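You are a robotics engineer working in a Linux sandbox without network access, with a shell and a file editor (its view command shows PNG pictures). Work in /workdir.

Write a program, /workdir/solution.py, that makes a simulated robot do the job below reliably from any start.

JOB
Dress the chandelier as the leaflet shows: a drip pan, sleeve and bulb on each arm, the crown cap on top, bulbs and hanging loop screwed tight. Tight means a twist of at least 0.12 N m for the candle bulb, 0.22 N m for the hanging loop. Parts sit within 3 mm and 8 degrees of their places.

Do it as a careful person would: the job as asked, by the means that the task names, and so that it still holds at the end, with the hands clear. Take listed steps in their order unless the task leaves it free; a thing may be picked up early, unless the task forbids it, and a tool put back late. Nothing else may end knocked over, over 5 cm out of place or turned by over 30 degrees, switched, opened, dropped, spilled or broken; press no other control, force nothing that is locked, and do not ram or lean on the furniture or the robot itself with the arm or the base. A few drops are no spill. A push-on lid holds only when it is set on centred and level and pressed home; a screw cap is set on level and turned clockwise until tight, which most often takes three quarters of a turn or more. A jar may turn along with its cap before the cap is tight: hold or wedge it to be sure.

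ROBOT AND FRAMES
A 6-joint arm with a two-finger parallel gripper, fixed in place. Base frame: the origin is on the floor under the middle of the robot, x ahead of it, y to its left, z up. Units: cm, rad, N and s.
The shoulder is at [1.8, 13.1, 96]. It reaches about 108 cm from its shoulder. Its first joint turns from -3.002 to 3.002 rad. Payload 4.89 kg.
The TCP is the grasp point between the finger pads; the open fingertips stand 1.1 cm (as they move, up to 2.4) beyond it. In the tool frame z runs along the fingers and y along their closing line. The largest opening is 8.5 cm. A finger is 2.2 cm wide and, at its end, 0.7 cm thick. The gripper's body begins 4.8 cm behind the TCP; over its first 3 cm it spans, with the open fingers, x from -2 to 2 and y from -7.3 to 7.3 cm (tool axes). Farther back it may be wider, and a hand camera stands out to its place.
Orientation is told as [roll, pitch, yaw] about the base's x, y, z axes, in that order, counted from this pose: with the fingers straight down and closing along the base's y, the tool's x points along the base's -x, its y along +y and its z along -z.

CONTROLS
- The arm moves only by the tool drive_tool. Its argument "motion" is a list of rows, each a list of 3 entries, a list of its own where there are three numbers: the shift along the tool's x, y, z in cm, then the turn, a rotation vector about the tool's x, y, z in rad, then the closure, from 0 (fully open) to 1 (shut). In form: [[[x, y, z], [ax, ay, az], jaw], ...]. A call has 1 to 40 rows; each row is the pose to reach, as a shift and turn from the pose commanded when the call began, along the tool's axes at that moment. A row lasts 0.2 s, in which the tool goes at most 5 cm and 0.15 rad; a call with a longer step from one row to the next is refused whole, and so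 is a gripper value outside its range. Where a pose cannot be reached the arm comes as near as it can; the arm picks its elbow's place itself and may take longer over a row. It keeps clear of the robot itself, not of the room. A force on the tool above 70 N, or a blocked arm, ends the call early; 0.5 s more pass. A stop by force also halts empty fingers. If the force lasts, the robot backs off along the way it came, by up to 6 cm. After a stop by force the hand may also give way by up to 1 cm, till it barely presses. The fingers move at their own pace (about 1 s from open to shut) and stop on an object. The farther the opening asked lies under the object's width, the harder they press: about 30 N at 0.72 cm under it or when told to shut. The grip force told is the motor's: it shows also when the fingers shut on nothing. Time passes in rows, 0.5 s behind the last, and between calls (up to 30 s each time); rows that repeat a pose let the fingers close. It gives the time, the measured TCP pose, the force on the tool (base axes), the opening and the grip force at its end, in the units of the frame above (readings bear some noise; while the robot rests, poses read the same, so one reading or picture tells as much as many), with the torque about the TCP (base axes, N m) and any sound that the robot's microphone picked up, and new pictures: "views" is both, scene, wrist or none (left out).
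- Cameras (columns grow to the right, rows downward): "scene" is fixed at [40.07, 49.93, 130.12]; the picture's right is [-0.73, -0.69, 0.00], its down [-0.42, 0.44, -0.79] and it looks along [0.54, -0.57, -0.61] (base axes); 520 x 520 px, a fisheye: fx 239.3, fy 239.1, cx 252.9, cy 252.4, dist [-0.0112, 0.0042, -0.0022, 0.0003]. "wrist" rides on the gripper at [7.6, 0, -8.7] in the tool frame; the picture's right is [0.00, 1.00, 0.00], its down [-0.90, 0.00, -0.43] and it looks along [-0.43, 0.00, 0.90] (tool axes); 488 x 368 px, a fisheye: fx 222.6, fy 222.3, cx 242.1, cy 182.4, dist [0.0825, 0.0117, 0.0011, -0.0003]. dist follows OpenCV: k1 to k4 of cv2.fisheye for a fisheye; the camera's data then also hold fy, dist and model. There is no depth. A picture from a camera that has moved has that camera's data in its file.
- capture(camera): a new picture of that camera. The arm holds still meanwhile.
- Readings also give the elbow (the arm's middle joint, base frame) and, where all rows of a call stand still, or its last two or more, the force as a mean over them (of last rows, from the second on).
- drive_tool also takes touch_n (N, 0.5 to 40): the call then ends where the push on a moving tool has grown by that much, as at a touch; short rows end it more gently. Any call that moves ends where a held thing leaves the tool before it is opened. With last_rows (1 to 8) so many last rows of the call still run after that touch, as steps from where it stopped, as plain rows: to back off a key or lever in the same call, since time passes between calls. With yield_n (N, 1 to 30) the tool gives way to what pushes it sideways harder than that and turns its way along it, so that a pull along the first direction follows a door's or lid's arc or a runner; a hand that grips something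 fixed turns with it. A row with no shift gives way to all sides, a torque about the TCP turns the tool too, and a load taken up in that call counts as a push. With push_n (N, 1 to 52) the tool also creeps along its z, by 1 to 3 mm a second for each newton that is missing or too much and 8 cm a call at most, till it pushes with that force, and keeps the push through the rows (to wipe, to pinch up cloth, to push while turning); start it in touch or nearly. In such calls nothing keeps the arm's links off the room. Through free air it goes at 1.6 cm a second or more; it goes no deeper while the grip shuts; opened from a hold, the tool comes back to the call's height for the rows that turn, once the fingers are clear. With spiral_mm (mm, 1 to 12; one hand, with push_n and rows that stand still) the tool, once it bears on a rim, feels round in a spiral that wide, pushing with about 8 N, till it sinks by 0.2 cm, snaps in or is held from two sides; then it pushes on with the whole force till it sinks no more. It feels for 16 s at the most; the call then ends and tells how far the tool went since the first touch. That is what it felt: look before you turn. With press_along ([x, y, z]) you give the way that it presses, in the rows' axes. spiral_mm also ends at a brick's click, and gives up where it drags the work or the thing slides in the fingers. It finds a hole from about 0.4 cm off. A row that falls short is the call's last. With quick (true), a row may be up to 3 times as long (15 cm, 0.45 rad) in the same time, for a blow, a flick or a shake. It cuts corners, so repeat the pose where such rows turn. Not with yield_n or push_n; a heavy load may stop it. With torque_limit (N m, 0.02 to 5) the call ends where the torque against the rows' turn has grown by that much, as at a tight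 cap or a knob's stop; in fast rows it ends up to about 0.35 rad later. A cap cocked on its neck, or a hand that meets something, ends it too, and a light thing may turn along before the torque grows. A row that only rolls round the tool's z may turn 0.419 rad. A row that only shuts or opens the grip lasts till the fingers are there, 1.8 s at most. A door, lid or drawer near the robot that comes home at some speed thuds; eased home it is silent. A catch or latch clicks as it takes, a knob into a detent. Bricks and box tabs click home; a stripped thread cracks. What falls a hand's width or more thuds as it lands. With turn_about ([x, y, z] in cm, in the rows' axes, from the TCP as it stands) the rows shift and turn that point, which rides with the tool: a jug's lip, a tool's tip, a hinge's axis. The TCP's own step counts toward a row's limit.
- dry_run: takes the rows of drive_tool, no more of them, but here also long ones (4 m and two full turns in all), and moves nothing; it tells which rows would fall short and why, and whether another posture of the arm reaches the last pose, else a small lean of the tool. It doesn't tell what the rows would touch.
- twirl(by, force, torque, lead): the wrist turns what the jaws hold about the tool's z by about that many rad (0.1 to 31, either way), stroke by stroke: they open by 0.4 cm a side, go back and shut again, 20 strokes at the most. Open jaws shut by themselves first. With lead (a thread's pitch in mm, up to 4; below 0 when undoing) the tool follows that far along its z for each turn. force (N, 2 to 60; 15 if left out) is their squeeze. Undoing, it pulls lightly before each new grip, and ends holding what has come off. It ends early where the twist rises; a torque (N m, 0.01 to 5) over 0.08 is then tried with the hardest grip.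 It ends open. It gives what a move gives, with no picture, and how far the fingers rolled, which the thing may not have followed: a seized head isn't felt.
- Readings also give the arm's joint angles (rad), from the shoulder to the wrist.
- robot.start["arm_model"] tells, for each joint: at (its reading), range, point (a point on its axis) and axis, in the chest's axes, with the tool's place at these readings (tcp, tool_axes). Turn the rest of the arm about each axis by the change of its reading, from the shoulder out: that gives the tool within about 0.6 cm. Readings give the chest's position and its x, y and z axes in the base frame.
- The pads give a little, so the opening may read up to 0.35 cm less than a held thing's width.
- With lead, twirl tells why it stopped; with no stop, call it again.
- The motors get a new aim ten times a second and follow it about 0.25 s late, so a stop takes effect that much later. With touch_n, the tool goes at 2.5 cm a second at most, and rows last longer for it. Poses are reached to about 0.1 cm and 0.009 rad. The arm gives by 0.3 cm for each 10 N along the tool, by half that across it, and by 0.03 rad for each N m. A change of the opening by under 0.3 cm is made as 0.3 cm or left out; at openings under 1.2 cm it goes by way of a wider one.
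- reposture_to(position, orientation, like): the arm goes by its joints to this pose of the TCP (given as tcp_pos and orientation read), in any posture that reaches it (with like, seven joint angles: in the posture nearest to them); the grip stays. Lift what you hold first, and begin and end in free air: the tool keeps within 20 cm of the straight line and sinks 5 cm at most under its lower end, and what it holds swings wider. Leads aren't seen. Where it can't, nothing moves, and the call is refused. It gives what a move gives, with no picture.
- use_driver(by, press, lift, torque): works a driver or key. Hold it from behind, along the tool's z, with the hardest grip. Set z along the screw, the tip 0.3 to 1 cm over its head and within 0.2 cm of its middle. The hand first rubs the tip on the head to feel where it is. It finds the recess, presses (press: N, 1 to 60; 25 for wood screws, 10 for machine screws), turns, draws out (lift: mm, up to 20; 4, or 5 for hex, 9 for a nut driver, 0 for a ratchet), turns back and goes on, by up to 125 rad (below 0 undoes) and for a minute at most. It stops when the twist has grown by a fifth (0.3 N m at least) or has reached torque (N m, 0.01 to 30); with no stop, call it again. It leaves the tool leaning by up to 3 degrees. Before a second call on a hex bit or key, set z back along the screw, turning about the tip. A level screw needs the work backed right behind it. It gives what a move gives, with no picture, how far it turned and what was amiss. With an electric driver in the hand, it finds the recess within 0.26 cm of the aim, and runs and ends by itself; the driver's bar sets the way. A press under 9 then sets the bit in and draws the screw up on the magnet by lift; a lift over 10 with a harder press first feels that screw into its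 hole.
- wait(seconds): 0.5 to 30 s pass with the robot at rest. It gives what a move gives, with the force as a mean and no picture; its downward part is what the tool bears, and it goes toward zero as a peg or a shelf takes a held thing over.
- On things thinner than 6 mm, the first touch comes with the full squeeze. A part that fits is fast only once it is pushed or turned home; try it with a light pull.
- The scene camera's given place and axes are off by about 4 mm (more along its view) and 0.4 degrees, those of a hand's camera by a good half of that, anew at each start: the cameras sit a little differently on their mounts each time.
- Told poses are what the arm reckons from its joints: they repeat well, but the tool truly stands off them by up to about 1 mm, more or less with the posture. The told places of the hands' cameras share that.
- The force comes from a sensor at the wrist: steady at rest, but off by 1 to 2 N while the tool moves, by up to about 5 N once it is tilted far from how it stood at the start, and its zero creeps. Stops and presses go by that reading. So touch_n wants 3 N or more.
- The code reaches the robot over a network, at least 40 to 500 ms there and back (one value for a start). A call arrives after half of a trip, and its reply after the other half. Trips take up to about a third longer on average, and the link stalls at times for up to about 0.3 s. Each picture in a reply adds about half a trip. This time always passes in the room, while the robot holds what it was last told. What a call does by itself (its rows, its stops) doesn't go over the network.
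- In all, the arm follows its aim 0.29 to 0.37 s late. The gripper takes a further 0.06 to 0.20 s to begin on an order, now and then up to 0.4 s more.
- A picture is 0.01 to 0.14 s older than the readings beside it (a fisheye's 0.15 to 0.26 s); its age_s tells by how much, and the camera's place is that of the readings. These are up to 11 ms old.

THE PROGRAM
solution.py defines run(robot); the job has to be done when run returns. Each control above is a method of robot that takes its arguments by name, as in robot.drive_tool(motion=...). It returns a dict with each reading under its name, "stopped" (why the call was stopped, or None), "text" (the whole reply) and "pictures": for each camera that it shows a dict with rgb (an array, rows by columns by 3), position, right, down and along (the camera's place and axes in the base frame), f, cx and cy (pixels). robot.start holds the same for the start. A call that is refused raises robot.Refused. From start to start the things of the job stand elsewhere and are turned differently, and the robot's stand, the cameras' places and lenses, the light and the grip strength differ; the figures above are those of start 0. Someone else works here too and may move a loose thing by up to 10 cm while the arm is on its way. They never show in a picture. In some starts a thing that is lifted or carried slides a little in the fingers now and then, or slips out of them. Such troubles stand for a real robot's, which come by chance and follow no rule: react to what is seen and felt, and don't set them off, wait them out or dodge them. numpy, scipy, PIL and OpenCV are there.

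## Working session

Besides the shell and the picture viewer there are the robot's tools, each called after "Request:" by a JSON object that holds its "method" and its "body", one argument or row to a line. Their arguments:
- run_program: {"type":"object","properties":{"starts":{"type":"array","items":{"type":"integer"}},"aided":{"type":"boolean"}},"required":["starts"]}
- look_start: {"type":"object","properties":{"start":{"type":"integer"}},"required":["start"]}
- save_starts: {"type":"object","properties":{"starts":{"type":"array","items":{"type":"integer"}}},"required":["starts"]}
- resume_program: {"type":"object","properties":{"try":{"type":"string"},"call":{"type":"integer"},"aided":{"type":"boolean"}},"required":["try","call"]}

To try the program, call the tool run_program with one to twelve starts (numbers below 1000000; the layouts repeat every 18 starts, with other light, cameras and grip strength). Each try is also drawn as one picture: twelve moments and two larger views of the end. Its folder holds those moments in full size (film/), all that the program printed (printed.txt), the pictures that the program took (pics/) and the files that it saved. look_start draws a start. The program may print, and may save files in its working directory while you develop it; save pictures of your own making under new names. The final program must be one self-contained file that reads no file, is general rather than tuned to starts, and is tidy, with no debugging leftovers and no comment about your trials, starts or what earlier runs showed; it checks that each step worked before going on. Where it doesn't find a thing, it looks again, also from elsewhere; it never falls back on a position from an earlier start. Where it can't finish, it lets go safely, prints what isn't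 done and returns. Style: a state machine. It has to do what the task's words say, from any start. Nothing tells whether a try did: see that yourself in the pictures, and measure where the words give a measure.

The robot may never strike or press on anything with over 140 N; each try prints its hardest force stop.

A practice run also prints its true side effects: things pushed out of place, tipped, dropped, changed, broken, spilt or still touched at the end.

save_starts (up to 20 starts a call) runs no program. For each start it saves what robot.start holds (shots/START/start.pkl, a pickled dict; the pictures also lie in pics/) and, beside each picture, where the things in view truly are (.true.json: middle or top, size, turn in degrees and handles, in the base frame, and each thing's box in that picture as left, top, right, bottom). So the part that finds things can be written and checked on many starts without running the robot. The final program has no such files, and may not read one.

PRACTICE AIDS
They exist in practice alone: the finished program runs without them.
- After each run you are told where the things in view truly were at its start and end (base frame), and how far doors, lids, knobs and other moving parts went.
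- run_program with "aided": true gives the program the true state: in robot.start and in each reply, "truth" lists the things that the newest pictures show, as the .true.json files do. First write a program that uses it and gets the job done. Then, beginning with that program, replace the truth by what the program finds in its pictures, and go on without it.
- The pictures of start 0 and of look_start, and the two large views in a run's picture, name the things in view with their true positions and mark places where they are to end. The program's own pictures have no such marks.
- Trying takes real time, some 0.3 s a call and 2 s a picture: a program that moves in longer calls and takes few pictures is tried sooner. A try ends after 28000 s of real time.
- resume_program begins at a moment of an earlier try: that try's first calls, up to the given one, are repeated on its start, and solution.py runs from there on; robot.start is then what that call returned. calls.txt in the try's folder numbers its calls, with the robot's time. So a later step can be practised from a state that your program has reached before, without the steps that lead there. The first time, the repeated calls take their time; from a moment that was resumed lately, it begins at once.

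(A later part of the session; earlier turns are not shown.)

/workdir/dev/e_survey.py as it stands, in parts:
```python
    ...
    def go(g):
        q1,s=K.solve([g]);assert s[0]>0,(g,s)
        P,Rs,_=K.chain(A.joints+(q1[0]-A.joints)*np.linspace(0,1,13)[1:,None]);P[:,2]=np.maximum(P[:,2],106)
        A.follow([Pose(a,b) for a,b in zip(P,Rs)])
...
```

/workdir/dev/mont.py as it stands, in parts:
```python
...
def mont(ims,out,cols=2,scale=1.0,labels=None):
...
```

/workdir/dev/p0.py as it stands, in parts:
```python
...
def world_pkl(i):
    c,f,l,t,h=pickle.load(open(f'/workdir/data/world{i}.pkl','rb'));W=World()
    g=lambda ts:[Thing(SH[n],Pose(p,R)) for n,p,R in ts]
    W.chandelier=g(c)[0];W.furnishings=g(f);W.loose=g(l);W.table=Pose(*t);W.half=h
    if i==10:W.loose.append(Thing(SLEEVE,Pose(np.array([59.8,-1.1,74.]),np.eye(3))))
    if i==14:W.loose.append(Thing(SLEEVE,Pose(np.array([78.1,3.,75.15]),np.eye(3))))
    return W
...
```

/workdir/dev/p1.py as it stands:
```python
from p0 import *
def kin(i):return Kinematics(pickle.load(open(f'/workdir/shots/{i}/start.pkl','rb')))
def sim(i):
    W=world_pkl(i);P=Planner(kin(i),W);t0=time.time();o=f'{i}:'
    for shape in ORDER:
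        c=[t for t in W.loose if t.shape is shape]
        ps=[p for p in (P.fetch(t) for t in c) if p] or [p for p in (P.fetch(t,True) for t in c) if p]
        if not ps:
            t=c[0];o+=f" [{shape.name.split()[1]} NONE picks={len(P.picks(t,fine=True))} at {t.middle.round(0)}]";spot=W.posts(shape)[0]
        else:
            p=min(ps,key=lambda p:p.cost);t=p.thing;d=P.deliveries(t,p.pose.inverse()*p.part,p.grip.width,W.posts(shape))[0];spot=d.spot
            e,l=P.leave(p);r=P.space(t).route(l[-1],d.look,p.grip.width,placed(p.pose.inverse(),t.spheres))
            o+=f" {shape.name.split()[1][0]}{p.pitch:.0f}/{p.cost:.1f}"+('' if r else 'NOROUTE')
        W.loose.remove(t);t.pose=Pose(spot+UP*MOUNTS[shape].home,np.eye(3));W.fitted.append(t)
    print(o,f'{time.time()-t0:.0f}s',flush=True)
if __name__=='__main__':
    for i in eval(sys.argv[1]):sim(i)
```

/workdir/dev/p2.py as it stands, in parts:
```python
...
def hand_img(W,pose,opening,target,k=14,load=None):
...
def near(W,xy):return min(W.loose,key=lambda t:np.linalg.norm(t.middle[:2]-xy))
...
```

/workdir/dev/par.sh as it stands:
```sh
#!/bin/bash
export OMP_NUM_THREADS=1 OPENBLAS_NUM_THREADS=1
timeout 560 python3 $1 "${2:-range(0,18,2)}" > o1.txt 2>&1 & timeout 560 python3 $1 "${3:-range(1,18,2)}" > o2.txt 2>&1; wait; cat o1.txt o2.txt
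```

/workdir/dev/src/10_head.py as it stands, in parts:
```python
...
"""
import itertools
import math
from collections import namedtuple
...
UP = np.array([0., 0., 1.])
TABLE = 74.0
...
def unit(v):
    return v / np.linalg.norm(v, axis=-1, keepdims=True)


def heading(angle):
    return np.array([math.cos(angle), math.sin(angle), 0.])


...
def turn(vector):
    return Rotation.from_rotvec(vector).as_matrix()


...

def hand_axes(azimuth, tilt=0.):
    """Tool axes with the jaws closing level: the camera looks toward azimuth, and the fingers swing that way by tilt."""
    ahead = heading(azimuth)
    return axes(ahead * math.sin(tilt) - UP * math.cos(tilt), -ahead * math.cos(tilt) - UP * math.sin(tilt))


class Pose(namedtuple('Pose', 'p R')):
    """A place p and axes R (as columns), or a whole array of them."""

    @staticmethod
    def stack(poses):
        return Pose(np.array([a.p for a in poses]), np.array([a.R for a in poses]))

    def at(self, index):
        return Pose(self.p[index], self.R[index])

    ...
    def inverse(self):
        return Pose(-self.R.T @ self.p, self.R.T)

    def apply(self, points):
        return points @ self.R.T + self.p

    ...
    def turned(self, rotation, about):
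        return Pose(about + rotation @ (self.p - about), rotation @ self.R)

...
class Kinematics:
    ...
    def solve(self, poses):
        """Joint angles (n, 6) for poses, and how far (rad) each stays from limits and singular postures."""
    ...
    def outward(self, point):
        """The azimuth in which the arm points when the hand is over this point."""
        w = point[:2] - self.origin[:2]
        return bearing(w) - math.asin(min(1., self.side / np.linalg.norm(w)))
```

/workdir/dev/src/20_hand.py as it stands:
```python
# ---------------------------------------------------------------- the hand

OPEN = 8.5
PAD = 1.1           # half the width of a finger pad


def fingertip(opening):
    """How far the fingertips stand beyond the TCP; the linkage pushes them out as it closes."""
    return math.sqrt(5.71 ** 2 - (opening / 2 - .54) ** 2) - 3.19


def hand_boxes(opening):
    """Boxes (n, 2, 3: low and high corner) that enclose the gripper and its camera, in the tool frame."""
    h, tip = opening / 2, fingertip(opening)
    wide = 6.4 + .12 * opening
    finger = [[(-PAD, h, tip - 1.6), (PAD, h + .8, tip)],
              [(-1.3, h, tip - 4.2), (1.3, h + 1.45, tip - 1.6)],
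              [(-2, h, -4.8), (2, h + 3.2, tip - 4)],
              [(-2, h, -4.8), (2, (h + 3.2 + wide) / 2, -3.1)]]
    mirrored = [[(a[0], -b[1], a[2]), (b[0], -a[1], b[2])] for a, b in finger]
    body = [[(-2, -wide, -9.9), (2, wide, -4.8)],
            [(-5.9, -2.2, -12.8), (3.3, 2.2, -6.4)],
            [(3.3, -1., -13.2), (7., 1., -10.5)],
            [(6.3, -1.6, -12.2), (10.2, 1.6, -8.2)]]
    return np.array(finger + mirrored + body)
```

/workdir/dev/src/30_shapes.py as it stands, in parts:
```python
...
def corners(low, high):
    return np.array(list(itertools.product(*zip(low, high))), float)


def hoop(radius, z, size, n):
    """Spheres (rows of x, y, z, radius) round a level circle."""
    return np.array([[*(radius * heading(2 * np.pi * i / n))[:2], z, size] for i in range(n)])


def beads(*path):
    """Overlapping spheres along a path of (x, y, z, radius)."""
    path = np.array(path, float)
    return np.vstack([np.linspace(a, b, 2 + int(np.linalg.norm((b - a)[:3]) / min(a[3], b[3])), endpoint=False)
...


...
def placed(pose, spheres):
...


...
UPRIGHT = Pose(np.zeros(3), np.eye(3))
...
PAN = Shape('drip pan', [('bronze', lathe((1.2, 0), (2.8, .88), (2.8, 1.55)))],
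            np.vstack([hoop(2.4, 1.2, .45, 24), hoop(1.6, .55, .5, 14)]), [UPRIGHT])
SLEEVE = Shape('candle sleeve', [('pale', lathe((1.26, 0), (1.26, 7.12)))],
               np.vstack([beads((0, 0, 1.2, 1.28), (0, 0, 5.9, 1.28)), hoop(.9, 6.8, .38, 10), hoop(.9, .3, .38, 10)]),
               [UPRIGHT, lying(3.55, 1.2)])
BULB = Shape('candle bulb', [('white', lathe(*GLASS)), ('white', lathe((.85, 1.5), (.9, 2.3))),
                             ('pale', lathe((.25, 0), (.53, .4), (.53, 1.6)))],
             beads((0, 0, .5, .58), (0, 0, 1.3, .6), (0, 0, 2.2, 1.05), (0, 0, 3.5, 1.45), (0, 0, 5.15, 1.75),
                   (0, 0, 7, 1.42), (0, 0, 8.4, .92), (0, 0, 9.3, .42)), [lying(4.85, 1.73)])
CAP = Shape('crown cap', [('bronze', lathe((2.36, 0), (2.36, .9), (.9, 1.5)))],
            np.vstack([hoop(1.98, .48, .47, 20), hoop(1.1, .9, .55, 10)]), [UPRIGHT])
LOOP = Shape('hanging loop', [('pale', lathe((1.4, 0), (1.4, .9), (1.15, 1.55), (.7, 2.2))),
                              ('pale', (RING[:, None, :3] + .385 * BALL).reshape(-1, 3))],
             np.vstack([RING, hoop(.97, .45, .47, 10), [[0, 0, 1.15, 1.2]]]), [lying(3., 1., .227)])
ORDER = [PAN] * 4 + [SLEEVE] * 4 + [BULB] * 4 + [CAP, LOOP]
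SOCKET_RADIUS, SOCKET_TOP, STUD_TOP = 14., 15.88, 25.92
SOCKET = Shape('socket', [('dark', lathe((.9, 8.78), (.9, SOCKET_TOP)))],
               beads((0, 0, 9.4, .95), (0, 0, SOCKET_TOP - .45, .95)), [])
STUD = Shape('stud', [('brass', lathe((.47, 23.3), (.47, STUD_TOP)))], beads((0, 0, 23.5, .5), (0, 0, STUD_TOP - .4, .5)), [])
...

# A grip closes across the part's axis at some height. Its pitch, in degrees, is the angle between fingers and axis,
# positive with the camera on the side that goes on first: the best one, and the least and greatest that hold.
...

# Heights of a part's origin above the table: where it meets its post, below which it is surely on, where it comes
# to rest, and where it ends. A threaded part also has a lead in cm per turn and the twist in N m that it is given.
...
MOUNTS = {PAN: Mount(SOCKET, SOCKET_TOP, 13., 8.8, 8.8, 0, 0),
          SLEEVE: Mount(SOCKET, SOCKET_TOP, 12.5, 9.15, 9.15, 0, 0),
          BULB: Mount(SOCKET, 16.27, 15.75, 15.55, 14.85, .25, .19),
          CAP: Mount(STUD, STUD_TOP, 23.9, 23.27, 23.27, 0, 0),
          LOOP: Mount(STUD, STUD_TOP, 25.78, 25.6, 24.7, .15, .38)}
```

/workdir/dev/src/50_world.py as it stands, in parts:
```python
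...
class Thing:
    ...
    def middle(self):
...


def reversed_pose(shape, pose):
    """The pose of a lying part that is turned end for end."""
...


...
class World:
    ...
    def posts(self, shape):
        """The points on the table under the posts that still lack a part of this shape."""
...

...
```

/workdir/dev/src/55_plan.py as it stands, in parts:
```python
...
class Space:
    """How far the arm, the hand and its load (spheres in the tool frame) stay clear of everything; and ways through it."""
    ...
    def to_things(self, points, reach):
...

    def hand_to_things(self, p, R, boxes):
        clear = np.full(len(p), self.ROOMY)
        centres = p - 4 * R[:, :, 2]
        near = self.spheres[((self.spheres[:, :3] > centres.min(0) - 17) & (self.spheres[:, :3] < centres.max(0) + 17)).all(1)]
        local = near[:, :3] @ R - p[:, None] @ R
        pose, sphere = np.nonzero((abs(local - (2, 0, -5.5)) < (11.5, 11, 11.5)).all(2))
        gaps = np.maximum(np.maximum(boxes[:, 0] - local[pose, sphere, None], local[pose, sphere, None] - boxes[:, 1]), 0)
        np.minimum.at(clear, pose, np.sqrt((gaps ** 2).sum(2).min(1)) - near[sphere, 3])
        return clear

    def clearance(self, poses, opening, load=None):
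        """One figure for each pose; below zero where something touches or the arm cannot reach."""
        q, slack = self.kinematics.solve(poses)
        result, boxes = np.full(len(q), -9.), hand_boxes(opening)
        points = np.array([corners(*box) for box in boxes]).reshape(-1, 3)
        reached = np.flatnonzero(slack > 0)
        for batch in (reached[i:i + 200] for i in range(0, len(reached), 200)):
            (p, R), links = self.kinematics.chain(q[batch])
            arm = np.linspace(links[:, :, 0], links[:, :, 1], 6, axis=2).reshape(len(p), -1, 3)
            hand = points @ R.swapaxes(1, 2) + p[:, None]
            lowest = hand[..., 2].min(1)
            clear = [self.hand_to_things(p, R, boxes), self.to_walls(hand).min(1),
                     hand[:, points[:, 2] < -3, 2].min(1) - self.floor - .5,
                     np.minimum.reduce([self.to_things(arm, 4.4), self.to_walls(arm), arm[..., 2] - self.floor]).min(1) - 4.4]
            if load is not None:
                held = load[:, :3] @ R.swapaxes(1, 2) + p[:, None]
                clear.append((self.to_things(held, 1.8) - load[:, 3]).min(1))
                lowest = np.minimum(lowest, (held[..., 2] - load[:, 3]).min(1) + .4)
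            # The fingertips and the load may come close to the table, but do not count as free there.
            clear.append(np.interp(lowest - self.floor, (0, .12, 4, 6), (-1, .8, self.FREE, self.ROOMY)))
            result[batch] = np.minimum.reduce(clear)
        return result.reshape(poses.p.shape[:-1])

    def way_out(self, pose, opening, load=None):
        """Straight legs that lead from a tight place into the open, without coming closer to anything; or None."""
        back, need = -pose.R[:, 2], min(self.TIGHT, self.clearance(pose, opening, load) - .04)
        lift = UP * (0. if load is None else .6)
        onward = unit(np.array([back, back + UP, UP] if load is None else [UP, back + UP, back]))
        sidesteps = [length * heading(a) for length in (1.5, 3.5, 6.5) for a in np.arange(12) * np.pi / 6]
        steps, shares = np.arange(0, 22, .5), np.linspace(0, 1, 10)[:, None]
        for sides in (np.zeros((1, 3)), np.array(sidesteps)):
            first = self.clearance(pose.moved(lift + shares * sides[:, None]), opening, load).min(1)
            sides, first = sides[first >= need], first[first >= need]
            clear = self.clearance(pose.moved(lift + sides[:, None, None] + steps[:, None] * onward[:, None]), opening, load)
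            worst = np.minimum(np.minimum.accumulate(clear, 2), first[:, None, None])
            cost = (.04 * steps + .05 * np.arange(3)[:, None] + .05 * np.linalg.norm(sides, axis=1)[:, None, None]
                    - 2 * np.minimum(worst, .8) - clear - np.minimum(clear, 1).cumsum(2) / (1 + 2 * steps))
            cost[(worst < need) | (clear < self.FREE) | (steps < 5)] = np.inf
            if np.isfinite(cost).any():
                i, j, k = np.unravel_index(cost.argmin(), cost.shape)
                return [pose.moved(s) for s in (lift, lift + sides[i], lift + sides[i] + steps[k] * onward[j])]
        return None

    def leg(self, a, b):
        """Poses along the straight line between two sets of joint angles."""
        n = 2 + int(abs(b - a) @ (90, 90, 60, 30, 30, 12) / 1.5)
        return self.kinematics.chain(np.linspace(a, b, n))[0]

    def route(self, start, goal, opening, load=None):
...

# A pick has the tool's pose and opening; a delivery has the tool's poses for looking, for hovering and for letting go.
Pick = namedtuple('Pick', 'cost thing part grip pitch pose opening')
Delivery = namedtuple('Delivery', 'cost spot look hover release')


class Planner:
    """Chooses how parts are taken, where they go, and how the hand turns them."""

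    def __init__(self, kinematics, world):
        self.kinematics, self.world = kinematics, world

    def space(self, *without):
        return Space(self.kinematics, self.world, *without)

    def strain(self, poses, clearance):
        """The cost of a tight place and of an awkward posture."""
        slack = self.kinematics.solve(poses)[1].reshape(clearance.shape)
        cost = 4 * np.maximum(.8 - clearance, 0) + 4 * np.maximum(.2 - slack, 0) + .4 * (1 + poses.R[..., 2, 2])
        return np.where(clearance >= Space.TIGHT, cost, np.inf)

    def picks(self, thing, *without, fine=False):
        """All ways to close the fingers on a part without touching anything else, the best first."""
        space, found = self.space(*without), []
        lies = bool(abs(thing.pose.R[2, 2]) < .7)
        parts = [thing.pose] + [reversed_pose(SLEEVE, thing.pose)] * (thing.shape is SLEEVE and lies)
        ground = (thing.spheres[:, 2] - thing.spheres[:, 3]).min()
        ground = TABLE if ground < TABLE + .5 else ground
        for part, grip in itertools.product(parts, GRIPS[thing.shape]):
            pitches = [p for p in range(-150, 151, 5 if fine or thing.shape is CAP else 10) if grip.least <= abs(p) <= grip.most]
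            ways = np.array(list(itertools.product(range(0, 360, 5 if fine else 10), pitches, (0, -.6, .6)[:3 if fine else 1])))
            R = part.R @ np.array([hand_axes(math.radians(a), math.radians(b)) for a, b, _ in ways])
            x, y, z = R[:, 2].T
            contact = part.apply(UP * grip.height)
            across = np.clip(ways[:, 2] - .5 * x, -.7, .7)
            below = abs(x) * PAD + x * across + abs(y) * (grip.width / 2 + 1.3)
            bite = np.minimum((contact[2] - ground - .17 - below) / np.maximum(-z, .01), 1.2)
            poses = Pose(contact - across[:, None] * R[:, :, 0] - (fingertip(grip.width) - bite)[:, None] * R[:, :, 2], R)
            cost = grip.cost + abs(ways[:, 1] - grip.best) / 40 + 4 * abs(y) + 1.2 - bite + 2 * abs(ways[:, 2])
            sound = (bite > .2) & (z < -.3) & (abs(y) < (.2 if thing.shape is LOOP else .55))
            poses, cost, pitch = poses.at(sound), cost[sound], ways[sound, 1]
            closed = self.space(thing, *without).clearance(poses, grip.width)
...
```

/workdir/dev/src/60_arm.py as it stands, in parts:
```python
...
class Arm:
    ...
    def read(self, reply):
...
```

View /workdir/dev/m.png

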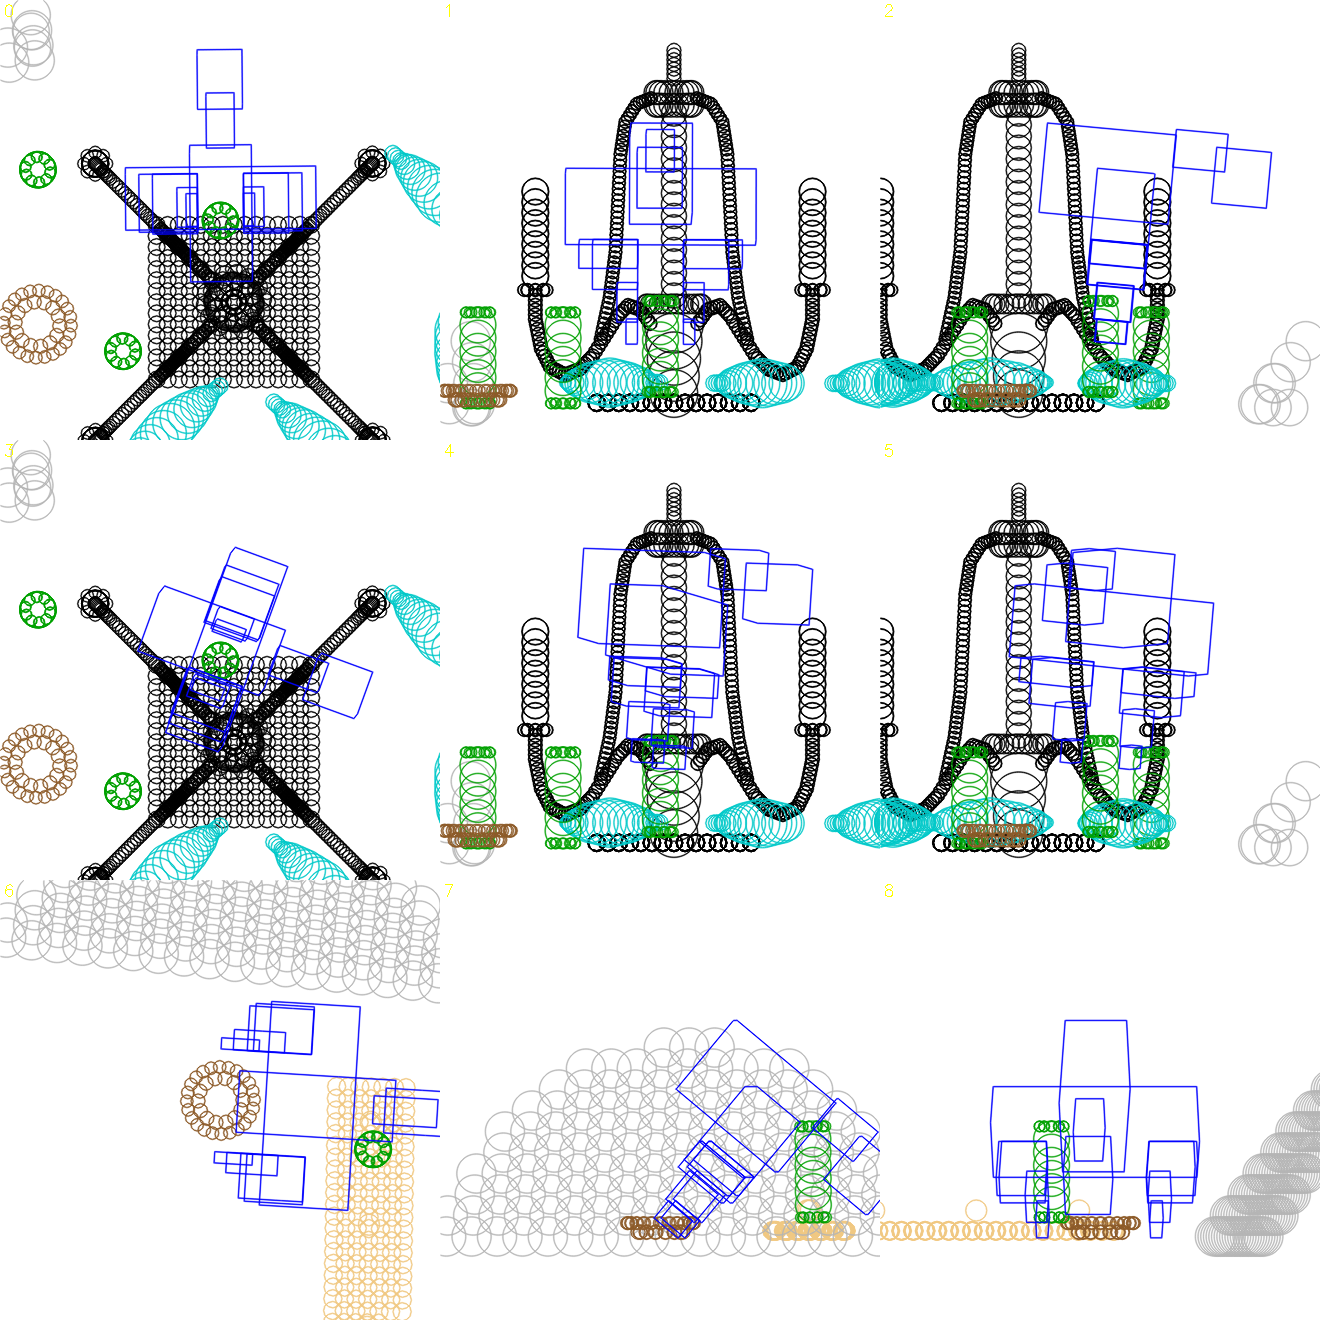

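```bash
cd /workdir/dev; python3 - <<'E'
p='src/10_head.py';s=open(p).read()
a=s.index("def hand_axes(");b=s.index("class Pose(")
s=s[:a]+'''def hand_axes(azimuth, tilt=0., roll=0.):
    """Tool axes: the camera looks toward azimuth, the fingers swing that way by tilt, and the jaws slope by roll."""
    angles = np.stack(np.broadcast_arrays(roll, -tilt, azimuth), -1)
    return Rotation.from_euler('xyz', angles).as_matrix() * (-1, 1, -1)


'''+s[b:]
open(p,'w').write(s)

p='src/20_hand.py';s=open(p).read()
s+='''

def hand_gap(poses, opening, spheres):
    """How far the hand stays from some spheres in each of a row of poses, up to a few cm."""
    gap, boxes, middles = np.full(len(poses.p), 3.), hand_boxes(opening), poses.p - 4 * poses.R[:, :, 2]
    spheres = spheres[((spheres[:, :3] > middles.min(0) - 17) & (spheres[:, :3] < middles.max(0) + 17)).all(1)]
    local = np.float32(spheres[:, :3]) @ np.float32(poses.R) - np.float32(poses.p[:, None] @ poses.R)
    x, y, z = local[..., 0], local[..., 1], local[..., 2]
    pose, sphere = np.nonzero((abs(x - 2) < 11) & (abs(y) < 10.5) & (abs(z + 5.5) < 11))
    x, y, z = (abs(v[pose, sphere] - np.float32((low + high) / 2)[:, None]) - np.float32((high - low) / 2)[:, None]
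               for v, (low, high) in zip((x, y, z), boxes.T))
    outside = np.sqrt(np.maximum(x, 0) ** 2 + np.maximum(y, 0) ** 2 + np.maximum(z, 0) ** 2)
    np.minimum.at(gap, pose, (outside + np.minimum(np.maximum(np.maximum(x, y), z), 0)).min(0) - spheres[sphere, 3])
    return gap
'''
open(p,'w').write(s)

p='src/30_shapes.py';s=open(p).read()
a=s.index("# A grip closes");b=s.index("# Heights of a part")
s=s[:a]+'''def station(height, tilt=0.):
    return Pose(UP * height, turn([tilt, 0, 0]))


# A grip closes through the origin of a frame in the part, across that frame's z axis. Its pitch, in degrees, is the
# angle between the fingers and this axis, positive with the camera low: the best one, the least and the greatest.
# A part goes onto the chandelier only in a firm grip; the others serve to move it out of a corner.
Grip = namedtuple('Grip', 'frame width best least most firm')
GRIPS = {PAN: [Grip(station(1.3), 5.55, 0, 0, 48, True)],
         SLEEVE: [Grip(station(6.), 2.5, 10, 0, 150, True), Grip(station(4.4), 2.5, 45, 30, 150, True)],
         BULB: [Grip(station(5.15), 3.45, 45, 0, 150, True), Grip(station(7.2), 3.3, 90, 25, 150, False),
                Grip(station(3.2), 3.3, 90, 25, 150, False), Grip(station(.7), 1.3, 100, 60, 155, False)],
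         CAP: [Grip(station(.7), 4.7, 0, 0, 30, True)],
         LOOP: [Grip(station(.7), 2.6, 68, 60, 155, True), Grip(station(3.9, -1.344), 4.15, 0, 0, 30, False)]}

'''+s[b:]
s=s.replace("beads((0, 0, 9.4, .95), (0, 0, SOCKET_TOP - .45, .95)), [])","np.vstack([beads((0, 0, 9.4, .95), (0, 0, SOCKET_TOP - .9, .95)), hoop(.6, SOCKET_TOP - .3, .35, 8)]), [])")
open(p,'w').write(s)

p='src/55_plan.py';s=open(p).read()
a=s.index("    def hand_to_things(");b=s.index("    def clearance(")
s=s[:a]+s[b:]
s=s.replace("""        result, boxes = np.full(len(q), -9.), hand_boxes(opening)
        points = np.array([corners(*box) for box in boxes]).reshape(-1, 3)
""","""        result, points = np.full(len(q), -9.), np.vstack([corners(*box) for box in hand_boxes(opening)])
""").replace("self.hand_to_things(p, R, boxes)","hand_gap(Pose(p, R), opening, self.spheres)")
a=s.index("    def way_out(");b=s.index("    def leg(")
s=s[:a]+'''    def way_out(self, pose, opening, load=None):
        """Straight legs that lead from a tight place into the open, without coming closer to anything; or None."""
        back, lifts = -pose.R[:, 2], [0.]
        onward = unit(np.array([back, back + UP, UP] if load is None else [UP, back + UP, back]))
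        if load is not None:
            # A part may brush what it already rests against.
            touch = (self.to_things(pose.apply(load[:, :3]), 1.8) - load[:, 3]).min()
            load, lifts = load - np.array([0, 0, 0, max(.5 - touch, 0)]), [.6, .12]
        need = min(self.TIGHT, self.clearance(pose, opening, load) - .04)
        sidesteps = np.array([length * heading(a) for length in (1., 2.5, 4.5, 7.5) for a in np.arange(16) * np.pi / 8])
        steps, shares = np.append(np.arange(0, 6, .5), np.arange(6, 24)), np.linspace(0, 1, 10)[:, None]
        for sides, lift in itertools.product((np.zeros((1, 3)), sidesteps), UP * np.array(lifts)[:, None]):
            first = self.clearance(pose.moved(lift + shares * sides[:, None]), opening, load).min(1)
            sides, first = sides[first >= need], first[first >= need]
            clear = self.clearance(pose.moved(lift + sides[:, None, None] + steps[:, None] * onward[:, None]), opening, load)
            worst = np.minimum(np.minimum.accumulate(clear, 2), first[:, None, None])
            cost = (.04 * steps + .05 * np.arange(3)[:, None] + .05 * np.linalg.norm(sides, axis=1)[:, None, None]
                    - 2 * np.minimum(worst, .8) - clear - np.minimum(clear, 1).cumsum(2) / (1 + np.arange(len(steps))))
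            cost[(worst < need) | (clear < self.FREE) | (steps < 5)] = np.inf
            if np.isfinite(cost).any():
                i, j, k = np.unravel_index(cost.argmin(), cost.shape)
                return [pose.moved(s) for s in (lift, lift + sides[i], lift + sides[i] + steps[k] * onward[j])]
        return None

'''+s[b:]
a=s.index("# A pick has")
s=s[:a]+'''# A pick has the tool's pose and opening; a delivery has the tool's poses for looking, for hovering and for letting go.
Pick = namedtuple('Pick', 'cost thing part grip pitch pose opening')
Delivery = namedtuple('Delivery', 'cost spot look hover release')


class Planner:
    """Chooses how parts are taken, where they go, and how the hand turns them."""
    AWKWARD = 4.5       # a part that costs more than this to fit is first set aside

    def __init__(self, kinematics, world):
        self.kinematics, self.world = kinematics, world

    def space(self, *without):
        return Space(self.kinematics, self.world, *without)

    def strain(self, poses, clearance):
        """The cost of a tight place and of an awkward posture."""
        slack, rise = self.kinematics.solve(poses)[1].reshape(clearance.shape), poses.R[..., 2, 2]
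        cost = 4 * np.maximum(.8 - clearance, 0) + 4 * np.maximum(.2 - slack, 0) + .6 * (1 + rise) ** 2
        return np.where((clearance >= Space.TIGHT) & (rise < .1), cost, np.inf)

    @staticmethod
    def grip_poses(thing, part, grip, ways):
        """Tool poses and their costs for rows of azimuth, pitch, roll, offset across the pads and depth in the fingers."""
        azimuth, pitch, roll, offset, depth = ways.T
        frame = part * grip.frame
        R = frame.R @ hand_axes(*np.radians([azimuth, pitch, roll]))
        x, y, z = R[:, 2].T
        across = np.clip(offset - .5 * x, -.75, .75)
        below = abs(x) * PAD + x * across + abs(y) * (grip.width / 2 + 1.3)
        bite = np.minimum((frame.p[2] - TABLE - .17 - below) / np.maximum(-z, .01), depth)
        poses = Pose(frame.p - across[:, None] * R[:, :, 0] - (fingertip(grip.width) - bite)[:, None] * R[:, :, 2], R)
        cost = 2 * abs(pitch - grip.best) / grip.most + 4 * abs(y) + abs(roll) / 5 + 1.5 * abs(offset) + 1.2 - bite
        sound = ((bite > .25) & (z < -.3) & (abs(y) < (.15 if thing.shape is LOOP else .55)) & (depth < 1.21)
                 & (abs(pitch) >= grip.least) & (abs(pitch) <= grip.most) & (abs(roll) <= 7 * (thing.shape is SLEEVE)))
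        return poses.at(sound), cost[sound] + (not grip.firm), ways[sound]

    def picks(self, thing, firm, rounds):
        """Ways to close the fingers on a part without touching anything else, the best first.

        A grid of grips is refined in some rounds by scattering new ones round those with most room."""
        space, chance, found = self.space(thing), np.random.default_rng(thing.failures), []
        parts = [thing.pose] + [reversed_pose(SLEEVE, thing.pose)] * bool(thing.shape is SLEEVE and thing.pose.R[2, 2] < .7)
        grid = np.array(list(itertools.product(range(0, 360, 10), range(-150, 151, 10), [0], [0], [1.2])), float)

        def room(poses, width, gap):
            own = hand_gap(poses, width + gap, thing.spheres) + .15
            return np.minimum(space.clearance(poses, width + gap), np.where(own > .25, own + .25, own))

        for part, grip in itertools.product(parts, [g for g in GRIPS[thing.shape] if g.firm or not firm]):
            poses, cost, ways = self.grip_poses(thing, part, grip, grid)
            for spread in .7 ** np.arange(rounds if len(ways) else 0):
                best = ways[np.argsort(.1 * cost - np.minimum(room(poses, grip.width, .8), .8))[:50]]
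                scatter = chance.normal(size=(12, *best.shape)) * (12, 12, 4 * (thing.shape is SLEEVE), .4, .4) * spread
                poses, cost, ways = self.grip_poses(thing, part, grip, np.vstack([best, *(best + scatter)]))
            for gap in (1.8, 1., .6)[:3 if len(ways) else 0]:
                total = cost + self.strain(poses, room(poses, grip.width, gap)) + .3 / gap
                found += [Pick(total[i], thing, part, grip, ways[i, 1], poses.at(i), grip.width + gap)
                          for i in np.flatnonzero(np.isfinite(total))]
        return sorted(found, key=lambda pick: pick.cost)

    def leave(self, pick):
        """The ways out of a pick with the empty hand and with the part, or None if one is lacking."""
        empty = self.space().way_out(pick.pose, pick.opening)
        load = placed(pick.pose.inverse(), pick.thing.spheres)
        laden = empty and self.space(pick.thing).way_out(pick.pose, pick.grip.width, load)
        return laden and (empty, laden)

    def deliveries(self, thing, held, width):
        """Ways to put a part, held in this pose in the tool frame, on a post; the best first."""
        space, mount, found = self.space(thing), MOUNTS[thing.shape], []
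        load = placed(held, thing.shape.spheres)
        turns = Pose(np.zeros((36, 3)), turn(np.outer(np.arange(36) * np.pi / 18, UP))) * held.inverse()
        ahead = unit(np.cross(turns.R[:, :, 1], UP))
        heights = np.append(mount.rest + np.arange(3) * .5, np.linspace(mount.rest, mount.entry + .8, 4)[1:])
        for spot in self.world.posts(thing.shape):
            poses = turns.moved(spot + heights[:, None, None] * UP)
            clear = np.minimum(space.clearance(poses, width + 1.6), space.clearance(poses, width) + .6)
            release = np.array([self.strain(poses.at(i), clear[i:].min(0)) + .2 * i for i in range(3 if thing.shape is PAN else 1)])
            looks = poses.at(-1).moved(np.array([3.5, 1.5, 0])[:, None, None] * ahead + 1.8 * UP)
            look = self.strain(looks, space.clearance(looks, width, load) - .6) + np.array([0, .5, 1])[:, None]
            q = self.kinematics.solve(Pose.stack([poses.at(0), looks.at(0)]))[0].reshape(2, -1, 6)
            cost = np.where(abs(q[0] - q[1]).max(1) < 1.5, release.min(0) + look.min(0), np.inf)
            found += [Delivery(cost[i], spot, looks.at((look[:, i].argmin(), i)), poses.at((-1, i)), poses.at((release[:, i].argmin(), i)))
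                      for i in np.flatnonzero(np.isfinite(cost))]
        return sorted(found, key=lambda delivery: delivery.cost)

    def set_downs(self, thing, held, width):
        """Ways to lay a held part on a free place of the table, turned so that it is easy to take again."""
        space, table, grip = self.space(thing), self.world.table, GRIPS[thing.shape][0]
        spots = table.apply(np.array(list(itertools.product(range(-48, 49, 3), range(-24, 25, 3), [0.]))))
        room = cKDTree(space.spheres[:, :2]).query(spots[:, :2])[0]
        reach = np.linalg.norm((spots - self.kinematics.origin)[:, :2], axis=1)
        bad = np.maximum(12 - room, 0) / 2 + np.maximum(abs(reach - 64) - 10, 0) / 8 + np.linalg.norm(spots - thing.middle, axis=1) / 60
        lowest, found = (thing.spheres[:, 2] - thing.spheres[:, 3]).min(), []
        for i in np.argsort(bad)[:12]:
            moved = thing.pose.moved(spots[i] - thing.middle * (1, 1, 0) - UP * lowest)
            parts = Pose.stack([moved.turned(turn(UP * a), spots[i]) for a in np.arange(18) * np.pi / 9])
            x, y, _ = ((.1 * heading(self.kinematics.outward(spots[i])) - UP) @ parts.R).T
            again = parts * Pose(grip.frame.p, hand_axes(np.arctan2(y, x), math.radians(grip.best))) * station(-1.4)
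            poses = parts * held.inverse()
            cost = bad[i] + sum(self.strain(p, space.clearance(p.moved(UP * .3), width + 1.6)) for p in (poses, again, poses.moved(6 * UP)))
            found += [Delivery(cost[k], spots[i], *(poses.at(k).moved(UP * z) for z in (6, 1, 0))) for k in np.flatnonzero(np.isfinite(cost))]
        return sorted(found, key=lambda delivery: delivery.cost)

    def fetch(self, thing, aside=False):
        """The best pick from which a part can go straight onto the chandelier, or be set aside; else None."""
        best, limit = None, np.inf if aside else self.AWKWARD
        for rounds in (0, 6):
            tried, left = [], 10
            for pick in self.picks(thing, not aside, rounds):
                if pick.cost >= limit - .2 or not left:
                    break
                if any(np.dot(pick.pose.gap(pose), (.3, 1)) < .15 or abs(pick.pitch - pitch) < 5 for pose, pitch in tried):
                    continue
                held = pick.pose.inverse() * pick.part
                ends = self.set_downs(thing, held, pick.grip.width) if aside else self.deliveries(thing, held, pick.grip.width)
                cost, left = pick.cost + (ends[0].cost * (not aside) if ends else np.inf), left - 1
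                blocked = cost < limit and not self.leave(pick)
                tried.append((pick.pose, np.nan if blocked or aside else pick.pitch))
                if cost < limit and not blocked:
                    best, limit = pick._replace(cost=cost), cost
            if best and best.cost < 3:
                break
        return best

    def outlook(self, thing):
        """A planner for the time when this part's turn has come and it is the last of its kind."""
        world = copy.copy(self.world)
        world.fitted = list(world.fitted)
        for shape in ORDER[len(world.fitted):ORDER.index(thing.shape) + ORDER.count(thing.shape) - 1]:
            spot = min(world.posts(shape), key=lambda p: np.linalg.norm(p - thing.middle))
            world.fitted.append(Thing(shape, UPRIGHT.moved(spot + UP * MOUNTS[shape].home)))
        world.loose = [t for t in world.loose if t is thing or ORDER.index(t.shape) > ORDER.index(thing.shape)]
        return Planner(self.kinematics, world)
'''
open(p,'w').write(s)
p='src/10_head.py';s=open(p).read()
s=s.replace("import itertools\n","import copy\nimport itertools\n")
open(p,'w').write(s)
E
cat > p4.py <<'E'
from p1 import *
for i in eval(sys.argv[1]):
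    W=world_pkl(i);P=Planner(kin(i),W);t0=time.time();o=f'{i}:'
    for t in sorted(W.loose,key=lambda t:ORDER.index(t.shape)):
        O=P.outlook(t);p=O.fetch(t);n=t.shape.name.split()[1][0]
        if p:o+=f" {n}{p.pitch:.0f}/{p.cost:.1f}";continue
        f=lambda p:f"{p.grip.frame.p[2]},{p.pitch:.0f}/{p.cost:.1f}" if p else 'NONE'
        o+=f" [{n}{t.middle[:2].round()} now {f(P.fetch(t,True))} later {f(O.fetch(t,True))}]"
    print(o,f'{time.time()-t0:.0f}s',flush=True)
E
./par.sh p4.py
```

```text
0: p0/0.6 p0/0.6 p0/0.6 p0/0.6 s10/0.2 s10/0.2 s10/0.2 s10/0.2 [b[ 52. -18.] now 0.7,96/5.4 later 0.7,94/5.5] [b[77. -9.] now 0.7,100/1.2 later 5.15,120/1.3] b80/3.7 b40/0.4 c0/0.8 l80/1.7 4s
2: p0/1.3 [p[ 72. -14.] now 1.3,31/3.3 later 1.3,-47/4.8] p0/0.6 p0/0.6 s10/0.2 s10/0.2 s40/0.9 s10/0.2 b50/0.4 [b[ 67. -29.] now 5.15,120/1.2 later 5.15,120/2.2] [b[ 57. -32.] now 0.7,110/1.3 later 0.7,120/1.5] b60/0.7 c0/0.8 l80/1.8 5s
4: p0/0.6 p0/0.6 p0/0.6 p0/0.8 s10/0.2 s10/0.2 s40/0.3 s10/0.2 b50/0.4 b50/0.4 b84/3.6 [b[ 42. -37.] now 5.15,100/0.9 later 5.15,120/1.2] c0/0.8 [l[ 55. -42.] now 0.7,98/2.1 later NONE] 5s
6: p0/0.6 p0/0.6 p10/1.3 p0/0.6 s10/0.2 s10/0.2 s10/0.2 s10/0.2 b80/2.9 b50/1.3 [b[ 52. -83.] now 7.2,105/4.9 later 7.2,110/5.0] b50/1.0 [c[ 59. -58.] now 0.7,14/2.0 later 0.7,26/5.2] [l[ 69. -63.] now NONE later NONE] 7s
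8: p0/0.6 p-10/1.8 p0/0.6 p-46/2.7 s10/0.2 s10/0.2 s20/0.8 s10/0.2 b70/1.0 b50/0.4 b50/0.4 [b[ 58. -38.] now 0.7,120/1.5 later 0.7,120/1.5] c0/0.8 [l[ 67. -32.] now NONE later NONE] 4s
10: p0/0.6 p0/0.6 p0/0.6 p0/0.6 s10/0.2 s40/0.8 s50/0.9 s10/0.2 b60/0.7 b83/3.0 b50/0.4 b90/2.6 c0/0.8 l60/2.4 1s
12: p-10/1.2 p40/2.3 p10/1.2 [p[ 93. -58.] now NONE later NONE] s40/0.3 s10/0.2 s10/0.2 s10/0.2 b50/0.4 b65/1.5 [b[ 50. -63.] now 5.15,110/1.0 later 5.15,120/1.2] [b[ 40. -34.] now 0.7,90/1.3 later 0.7,90/1.3] c-10/1.7 l80/1.7 3s
14: p-20/1.9 p-10/1.2 p0/0.6 p-20/1.9 s40/0.3 [s[ 92. -19.] now NONE later NONE] s40/0.5 s40/0.3 [b[ 76. -26.] now 7.2,40/4.9 later 7.2,39/4.8] b79/3.4 [b[ 78. -16.] now 0.7,65/5.4 later 0.7,64/5.5] b50/1.6 c-10/1.7 [l[ 86. -55.] now 0.7,120/0.9 later 0.7,120/0.9] 12s
16: p0/0.6 p0/0.6 p30/2.0 p-30/2.2 s10/0.2 s10/0.3 s40/0.3 s10/0.2 b50/0.4 b40/2.8 b80/2.5 [b[ 65. -47.] now 5.15,110/1.0 later 3.2,100/2.6] c0/0.8 l90/2.1 3s
1: p0/0.6 p0/0.6 p0/0.6 p30/2.0 s40/0.3 s10/0.2 s10/0.2 s10/0.2 b50/0.4 [b[ 53. -25.] now 0.7,90/1.6 later 5.15,90/1.2] [b[ 66. -44.] now 5.15,90/2.9 later 0.7,130/2.7] b70/1.4 c0/0.8 [l[ 49. -40.] now 0.7,90/0.5 later 0.7,110/0.7] 5s
3: p0/0.6 p0/0.6 p10/1.2 p10/1.2 s10/0.2 s50/1.0 s10/0.2 s10/0.2 b95/3.1 b80/2.8 [b[55. 10.] now 5.15,100/0.9 later 5.15,110/1.0] b60/1.2 c28/3.4 l90/2.1 3s
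5: p-20/2.2 p0/0.6 p20/1.9 p0/0.6 s40/0.8 s10/0.2 s40/0.3 s20/0.3 b82/3.6 b50/0.4 b-50/1.6 [b[61.  4.] now 0.7,80/2.8 later 5.15,96/2.5] c-10/1.7 l80/1.7 6s
7: p0/0.6 p0/0.6 p-30/2.0 p10/1.6 s10/0.2 s10/0.2 s40/0.3 s10/0.2 b50/0.4 b50/0.4 b74/1.4 [b[ 82. -50.] now 3.2,90/2.5 later NONE] [c[ 72. -60.] now 0.7,0/0.8 later NONE] l-67/3.8 6s
9: p0/0.6 p0/0.6 p0/0.6 p0/0.6 s10/0.2 s10/0.2 s10/0.2 s10/0.2 [b[50. 27.] now 5.15,100/0.9 later 5.15,110/1.0] b94/3.1 b50/0.4 b70/1.3 c0/0.8 l69/2.3 2s
11: p0/0.6 p0/0.6 p0/0.6 p-10/1.8 s10/0.2 s10/0.2 s30/0.9 s10/0.2 b50/0.4 b80/2.0 b50/0.4 b60/2.6 c0/0.8 l90/2.5 1s
13: p0/0.6 p0/0.6 p0/0.6 p0/0.6 s10/0.2 s40/0.3 s40/0.3 s10/0.2 b60/0.7 b80/2.1 [b[ 63. -11.] now 0.7,100/1.2 later 0.7,110/1.3] b40/0.4 c-12/1.9 [l[91. -5.] now NONE later NONE] 3s
15: p-20/1.9 p0/0.6 p-10/1.6 p10/1.2 s10/0.2 s10/0.2 s10/0.2 s10/0.2 [b[ 67. -50.] now 7.2,104/3.1 later 3.2,90/2.6] [b[ 41. -58.] now 3.2,90/1.2 later 0.7,100/1.2] b80/2.5 [b[ 44. -78.] now 3.2,90/1.2 later 3.2,90/1.2] c-19/2.5 [l[ 48. -56.] now 3.9,-2/4.2 later 3.9,18/4.6] 7s
17: p0/0.6 p0/0.6 p0/1.6 p0/0.6 s10/0.2 s10/0.2 s50/2.4 s10/0.2 b50/0.4 b50/0.4 b70/1.0 [b[ 47. -62.] now NONE later NONE] c0/0.8 l80/1.7 5s
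```

```bash
cd /workdir/dev; sed -i 's/station(3.9, -1.344)/station(3.9, -1.798)/' src/30_shapes.py; cat > p5.py <<'E'
from p2 import *
ims=[]
for i,xy in eval(sys.argv[1]):
    W=world_pkl(i);t=near(W,xy);P=Planner(kin(i),W)
    for r in (0,6,10):
        ps=P.picks(t,False,r);print(i,t.shape.name,r,len(ps),[(round(float(p.cost),1),float(p.grip.frame.p[2]),int(p.pitch),p.opening,bool(P.space().way_out(p.pose,p.opening)),bool(P.leave(p))) for p in ps[:3]])
    if ps:ims+=hand_img(W,ps[0].pose,ps[0].opening,t.middle)
mont(ims,'m.png',3,1)
E
python3 p5.py '[(6,(69,-63)),(8,(67,-32)),(13,(91,-5)),(12,(93,-58)),(14,(92,-19)),(17,(47,-62)),(15,(48,-56))]'
```

```text
6 hanging loop 0 0 []
6 hanging loop 6 0 []
6 hanging loop 10 24 [(5.3, 0.7, 99, 4.4, False, False), (5.3, 0.7, 99, 4.4, False, False), (5.4, 0.7, 99, 4.4, False, False)]
8 hanging loop 0 0 []
8 hanging loop 6 0 []
8 hanging loop 10 0 []
13 hanging loop 0 10 [(2.6, 3.9, -10, 5.95, True, True), (2.6, 3.9, -10, 5.95, True, True), (2.7, 3.9, -10, 5.95, True, True)]
13 hanging loop 6 1842 [(2.1, 3.9, -4, 5.95, True, True), (2.1, 3.9, -4, 5.95, True, True), (2.1, 3.9, -4, 5.95, True, True)]
13 hanging loop 10 1944 [(2.1, 3.9, -4, 5.95, True, True), (2.1, 3.9, -4, 5.95, True, True), (2.1, 3.9, -4, 5.95, True, True)]
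12 drip pan 0 0 []
12 drip pan 6 0 []
12 drip pan 10 0 []
14 candle sleeve 0 0 []
14 candle sleeve 6 0 []
14 candle sleeve 10 0 []
17 candle bulb 0 0 []
17 candle bulb 6 0 []
17 candle bulb 10 0 []
15 hanging loop 0 10 [(5.3, 3.9, -20, 5.95, True, True), (5.3, 3.9, 20, 5.95, True, True), (5.3, 3.9, -20, 5.95, True, True)]
15 hanging loop 6 1420 [(4.5, 3.9, -17, 5.95, True, True), (4.5, 3.9, -17, 5.95, True, True), (4.6, 3.9, -20, 5.95, True, True)]
15 hanging loop 10 1824 [(4.7, 3.9, -14, 5.15, True, True), (4.7, 3.9, -14, 5.15, True, True), (4.7, 3.9, -14, 5.15, True, True)]
```

```bash
cd /workdir/dev; cat > p6.py <<'E'
from p2 import *
from scipy.optimize import differential_evolution
ims=[];L=[]
for i,xy,gi,gap in eval(sys.argv[1]):
    W=world_pkl(i);t=near(W,xy);P=Planner(kin(i),W);S=P.space(t);g=GRIPS[t.shape][gi]
    rng=np.random.default_rng(0);N=60000
    ways=rng.uniform((0,-g.most,-7*(t.shape is SLEEVE),-1,.26),(360,g.most,7*(t.shape is SLEEVE),1,1.2),(N,5))
    for k in range(5):
        poses,cost,ways=P.grip_poses(t,t.pose,g,ways);c=S.clearance(poses,g.width+gap);o=np.argsort(-c)[:100]
        if k==0:print('  share',(c>-8).mean(),(c>0).mean(),(c>.2).mean())
        b=o[0];best=poses.at(b),c[b],ways[b]
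        ways=np.vstack([ways[o],*(ways[o]+rng.normal(size=(30,*ways[o].shape))*(4,4,2*(t.shape is SLEEVE),.2,.2)*.7**k)])
    print(i,t.shape.name,best[1],best[2],P.kinematics.solve(best[0]),hand_gap(Pose.stack([best[0]]),g.width+gap,t.spheres))
    ims+=hand_img(W,best[0],g.width+gap,t.middle)
mont(ims,'m.png',6,.7)
E
python3 p6.py '[(6,(69,-63),1,1),(6,(69,-63),0,1),(8,(67,-32),1,1),(8,(67,-32),0,1),(12,(93,-58),0,1),(14,(92,-19),0,.8),(17,(47,-62),3,.6),(17,(47,-62),0,.6)]'
```

```text
  share 0.7463404163983688 0.0 0.0
6 hanging loop 0.09806568670607518 [55.156 -6.074  0.     0.572  0.272] (array([[-0.926,  1.378,  0.251,  1.527,  1.601, -0.291]]), array([0.001])) [-0.223]
  share 0.5053128689492326 0.0 0.0
6 hanging loop 0.2889696314108301 [265.419 100.02    0.     -1.161   0.279] (array([[-0.929,  1.371,  0.259,  1.6  ,  1.482,  2.221]]), array([0.009])) [0.363]
  share 0.9589191045480887 0.025219462986413685 0.018887768023867272
8 hanging loop 0.8672972887840626 [334.477  27.746   0.      0.539   0.254] (array([[-0.7  ,  0.951,  1.089,  1.565,  1.47 , -2.949]]), array([0.065])) [-0.837]
  share 1.0 0.0 0.0
8 hanging loop -0.5189804553985595 [278.764 119.446   0.     -0.927   1.133] (array([[-0.806,  0.804,  1.396,  1.973,  1.343, -1.877]]), array([0.993])) [0.371]
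  share 0.024612195421885707 0.0 0.0
12 drip pan -0.9274566770596615 [354.72   41.473   0.     -0.633   0.308] (array([[-0.838,  1.503,  0.316,  2.385,  1.093, -0.626]]), array([0.066])) [0.435]
  share 0.5642471546951827 0.0 0.0
14 candle sleeve -0.13875808715820315 [321.521   0.284  -6.636   0.801   1.175] (array([[-0.348,  1.289,  0.306,  1.519,  1.659,  0.716]]), array([0.056])) [0.25]
  share 0.6440995907230559 0.07537517053206003 0.025409276944065484
17 candle bulb 0.33429465293884275 [ 123.318 -119.22     0.      -0.16     0.305] (array([[-0.957,  1.344,  0.367,  1.196,  2.15 ,  0.161]]), array([0.117])) [0.016]
  share 0.8323153803442532 0.0 0.0
17 candle bulb -0.5621376276016236 [ 105.535 -115.947    0.      -0.856    0.385] (array([[-1.044,  1.061,  0.878,  1.534,  1.915, -0.104]]), array([0.628])) [0.275]
```

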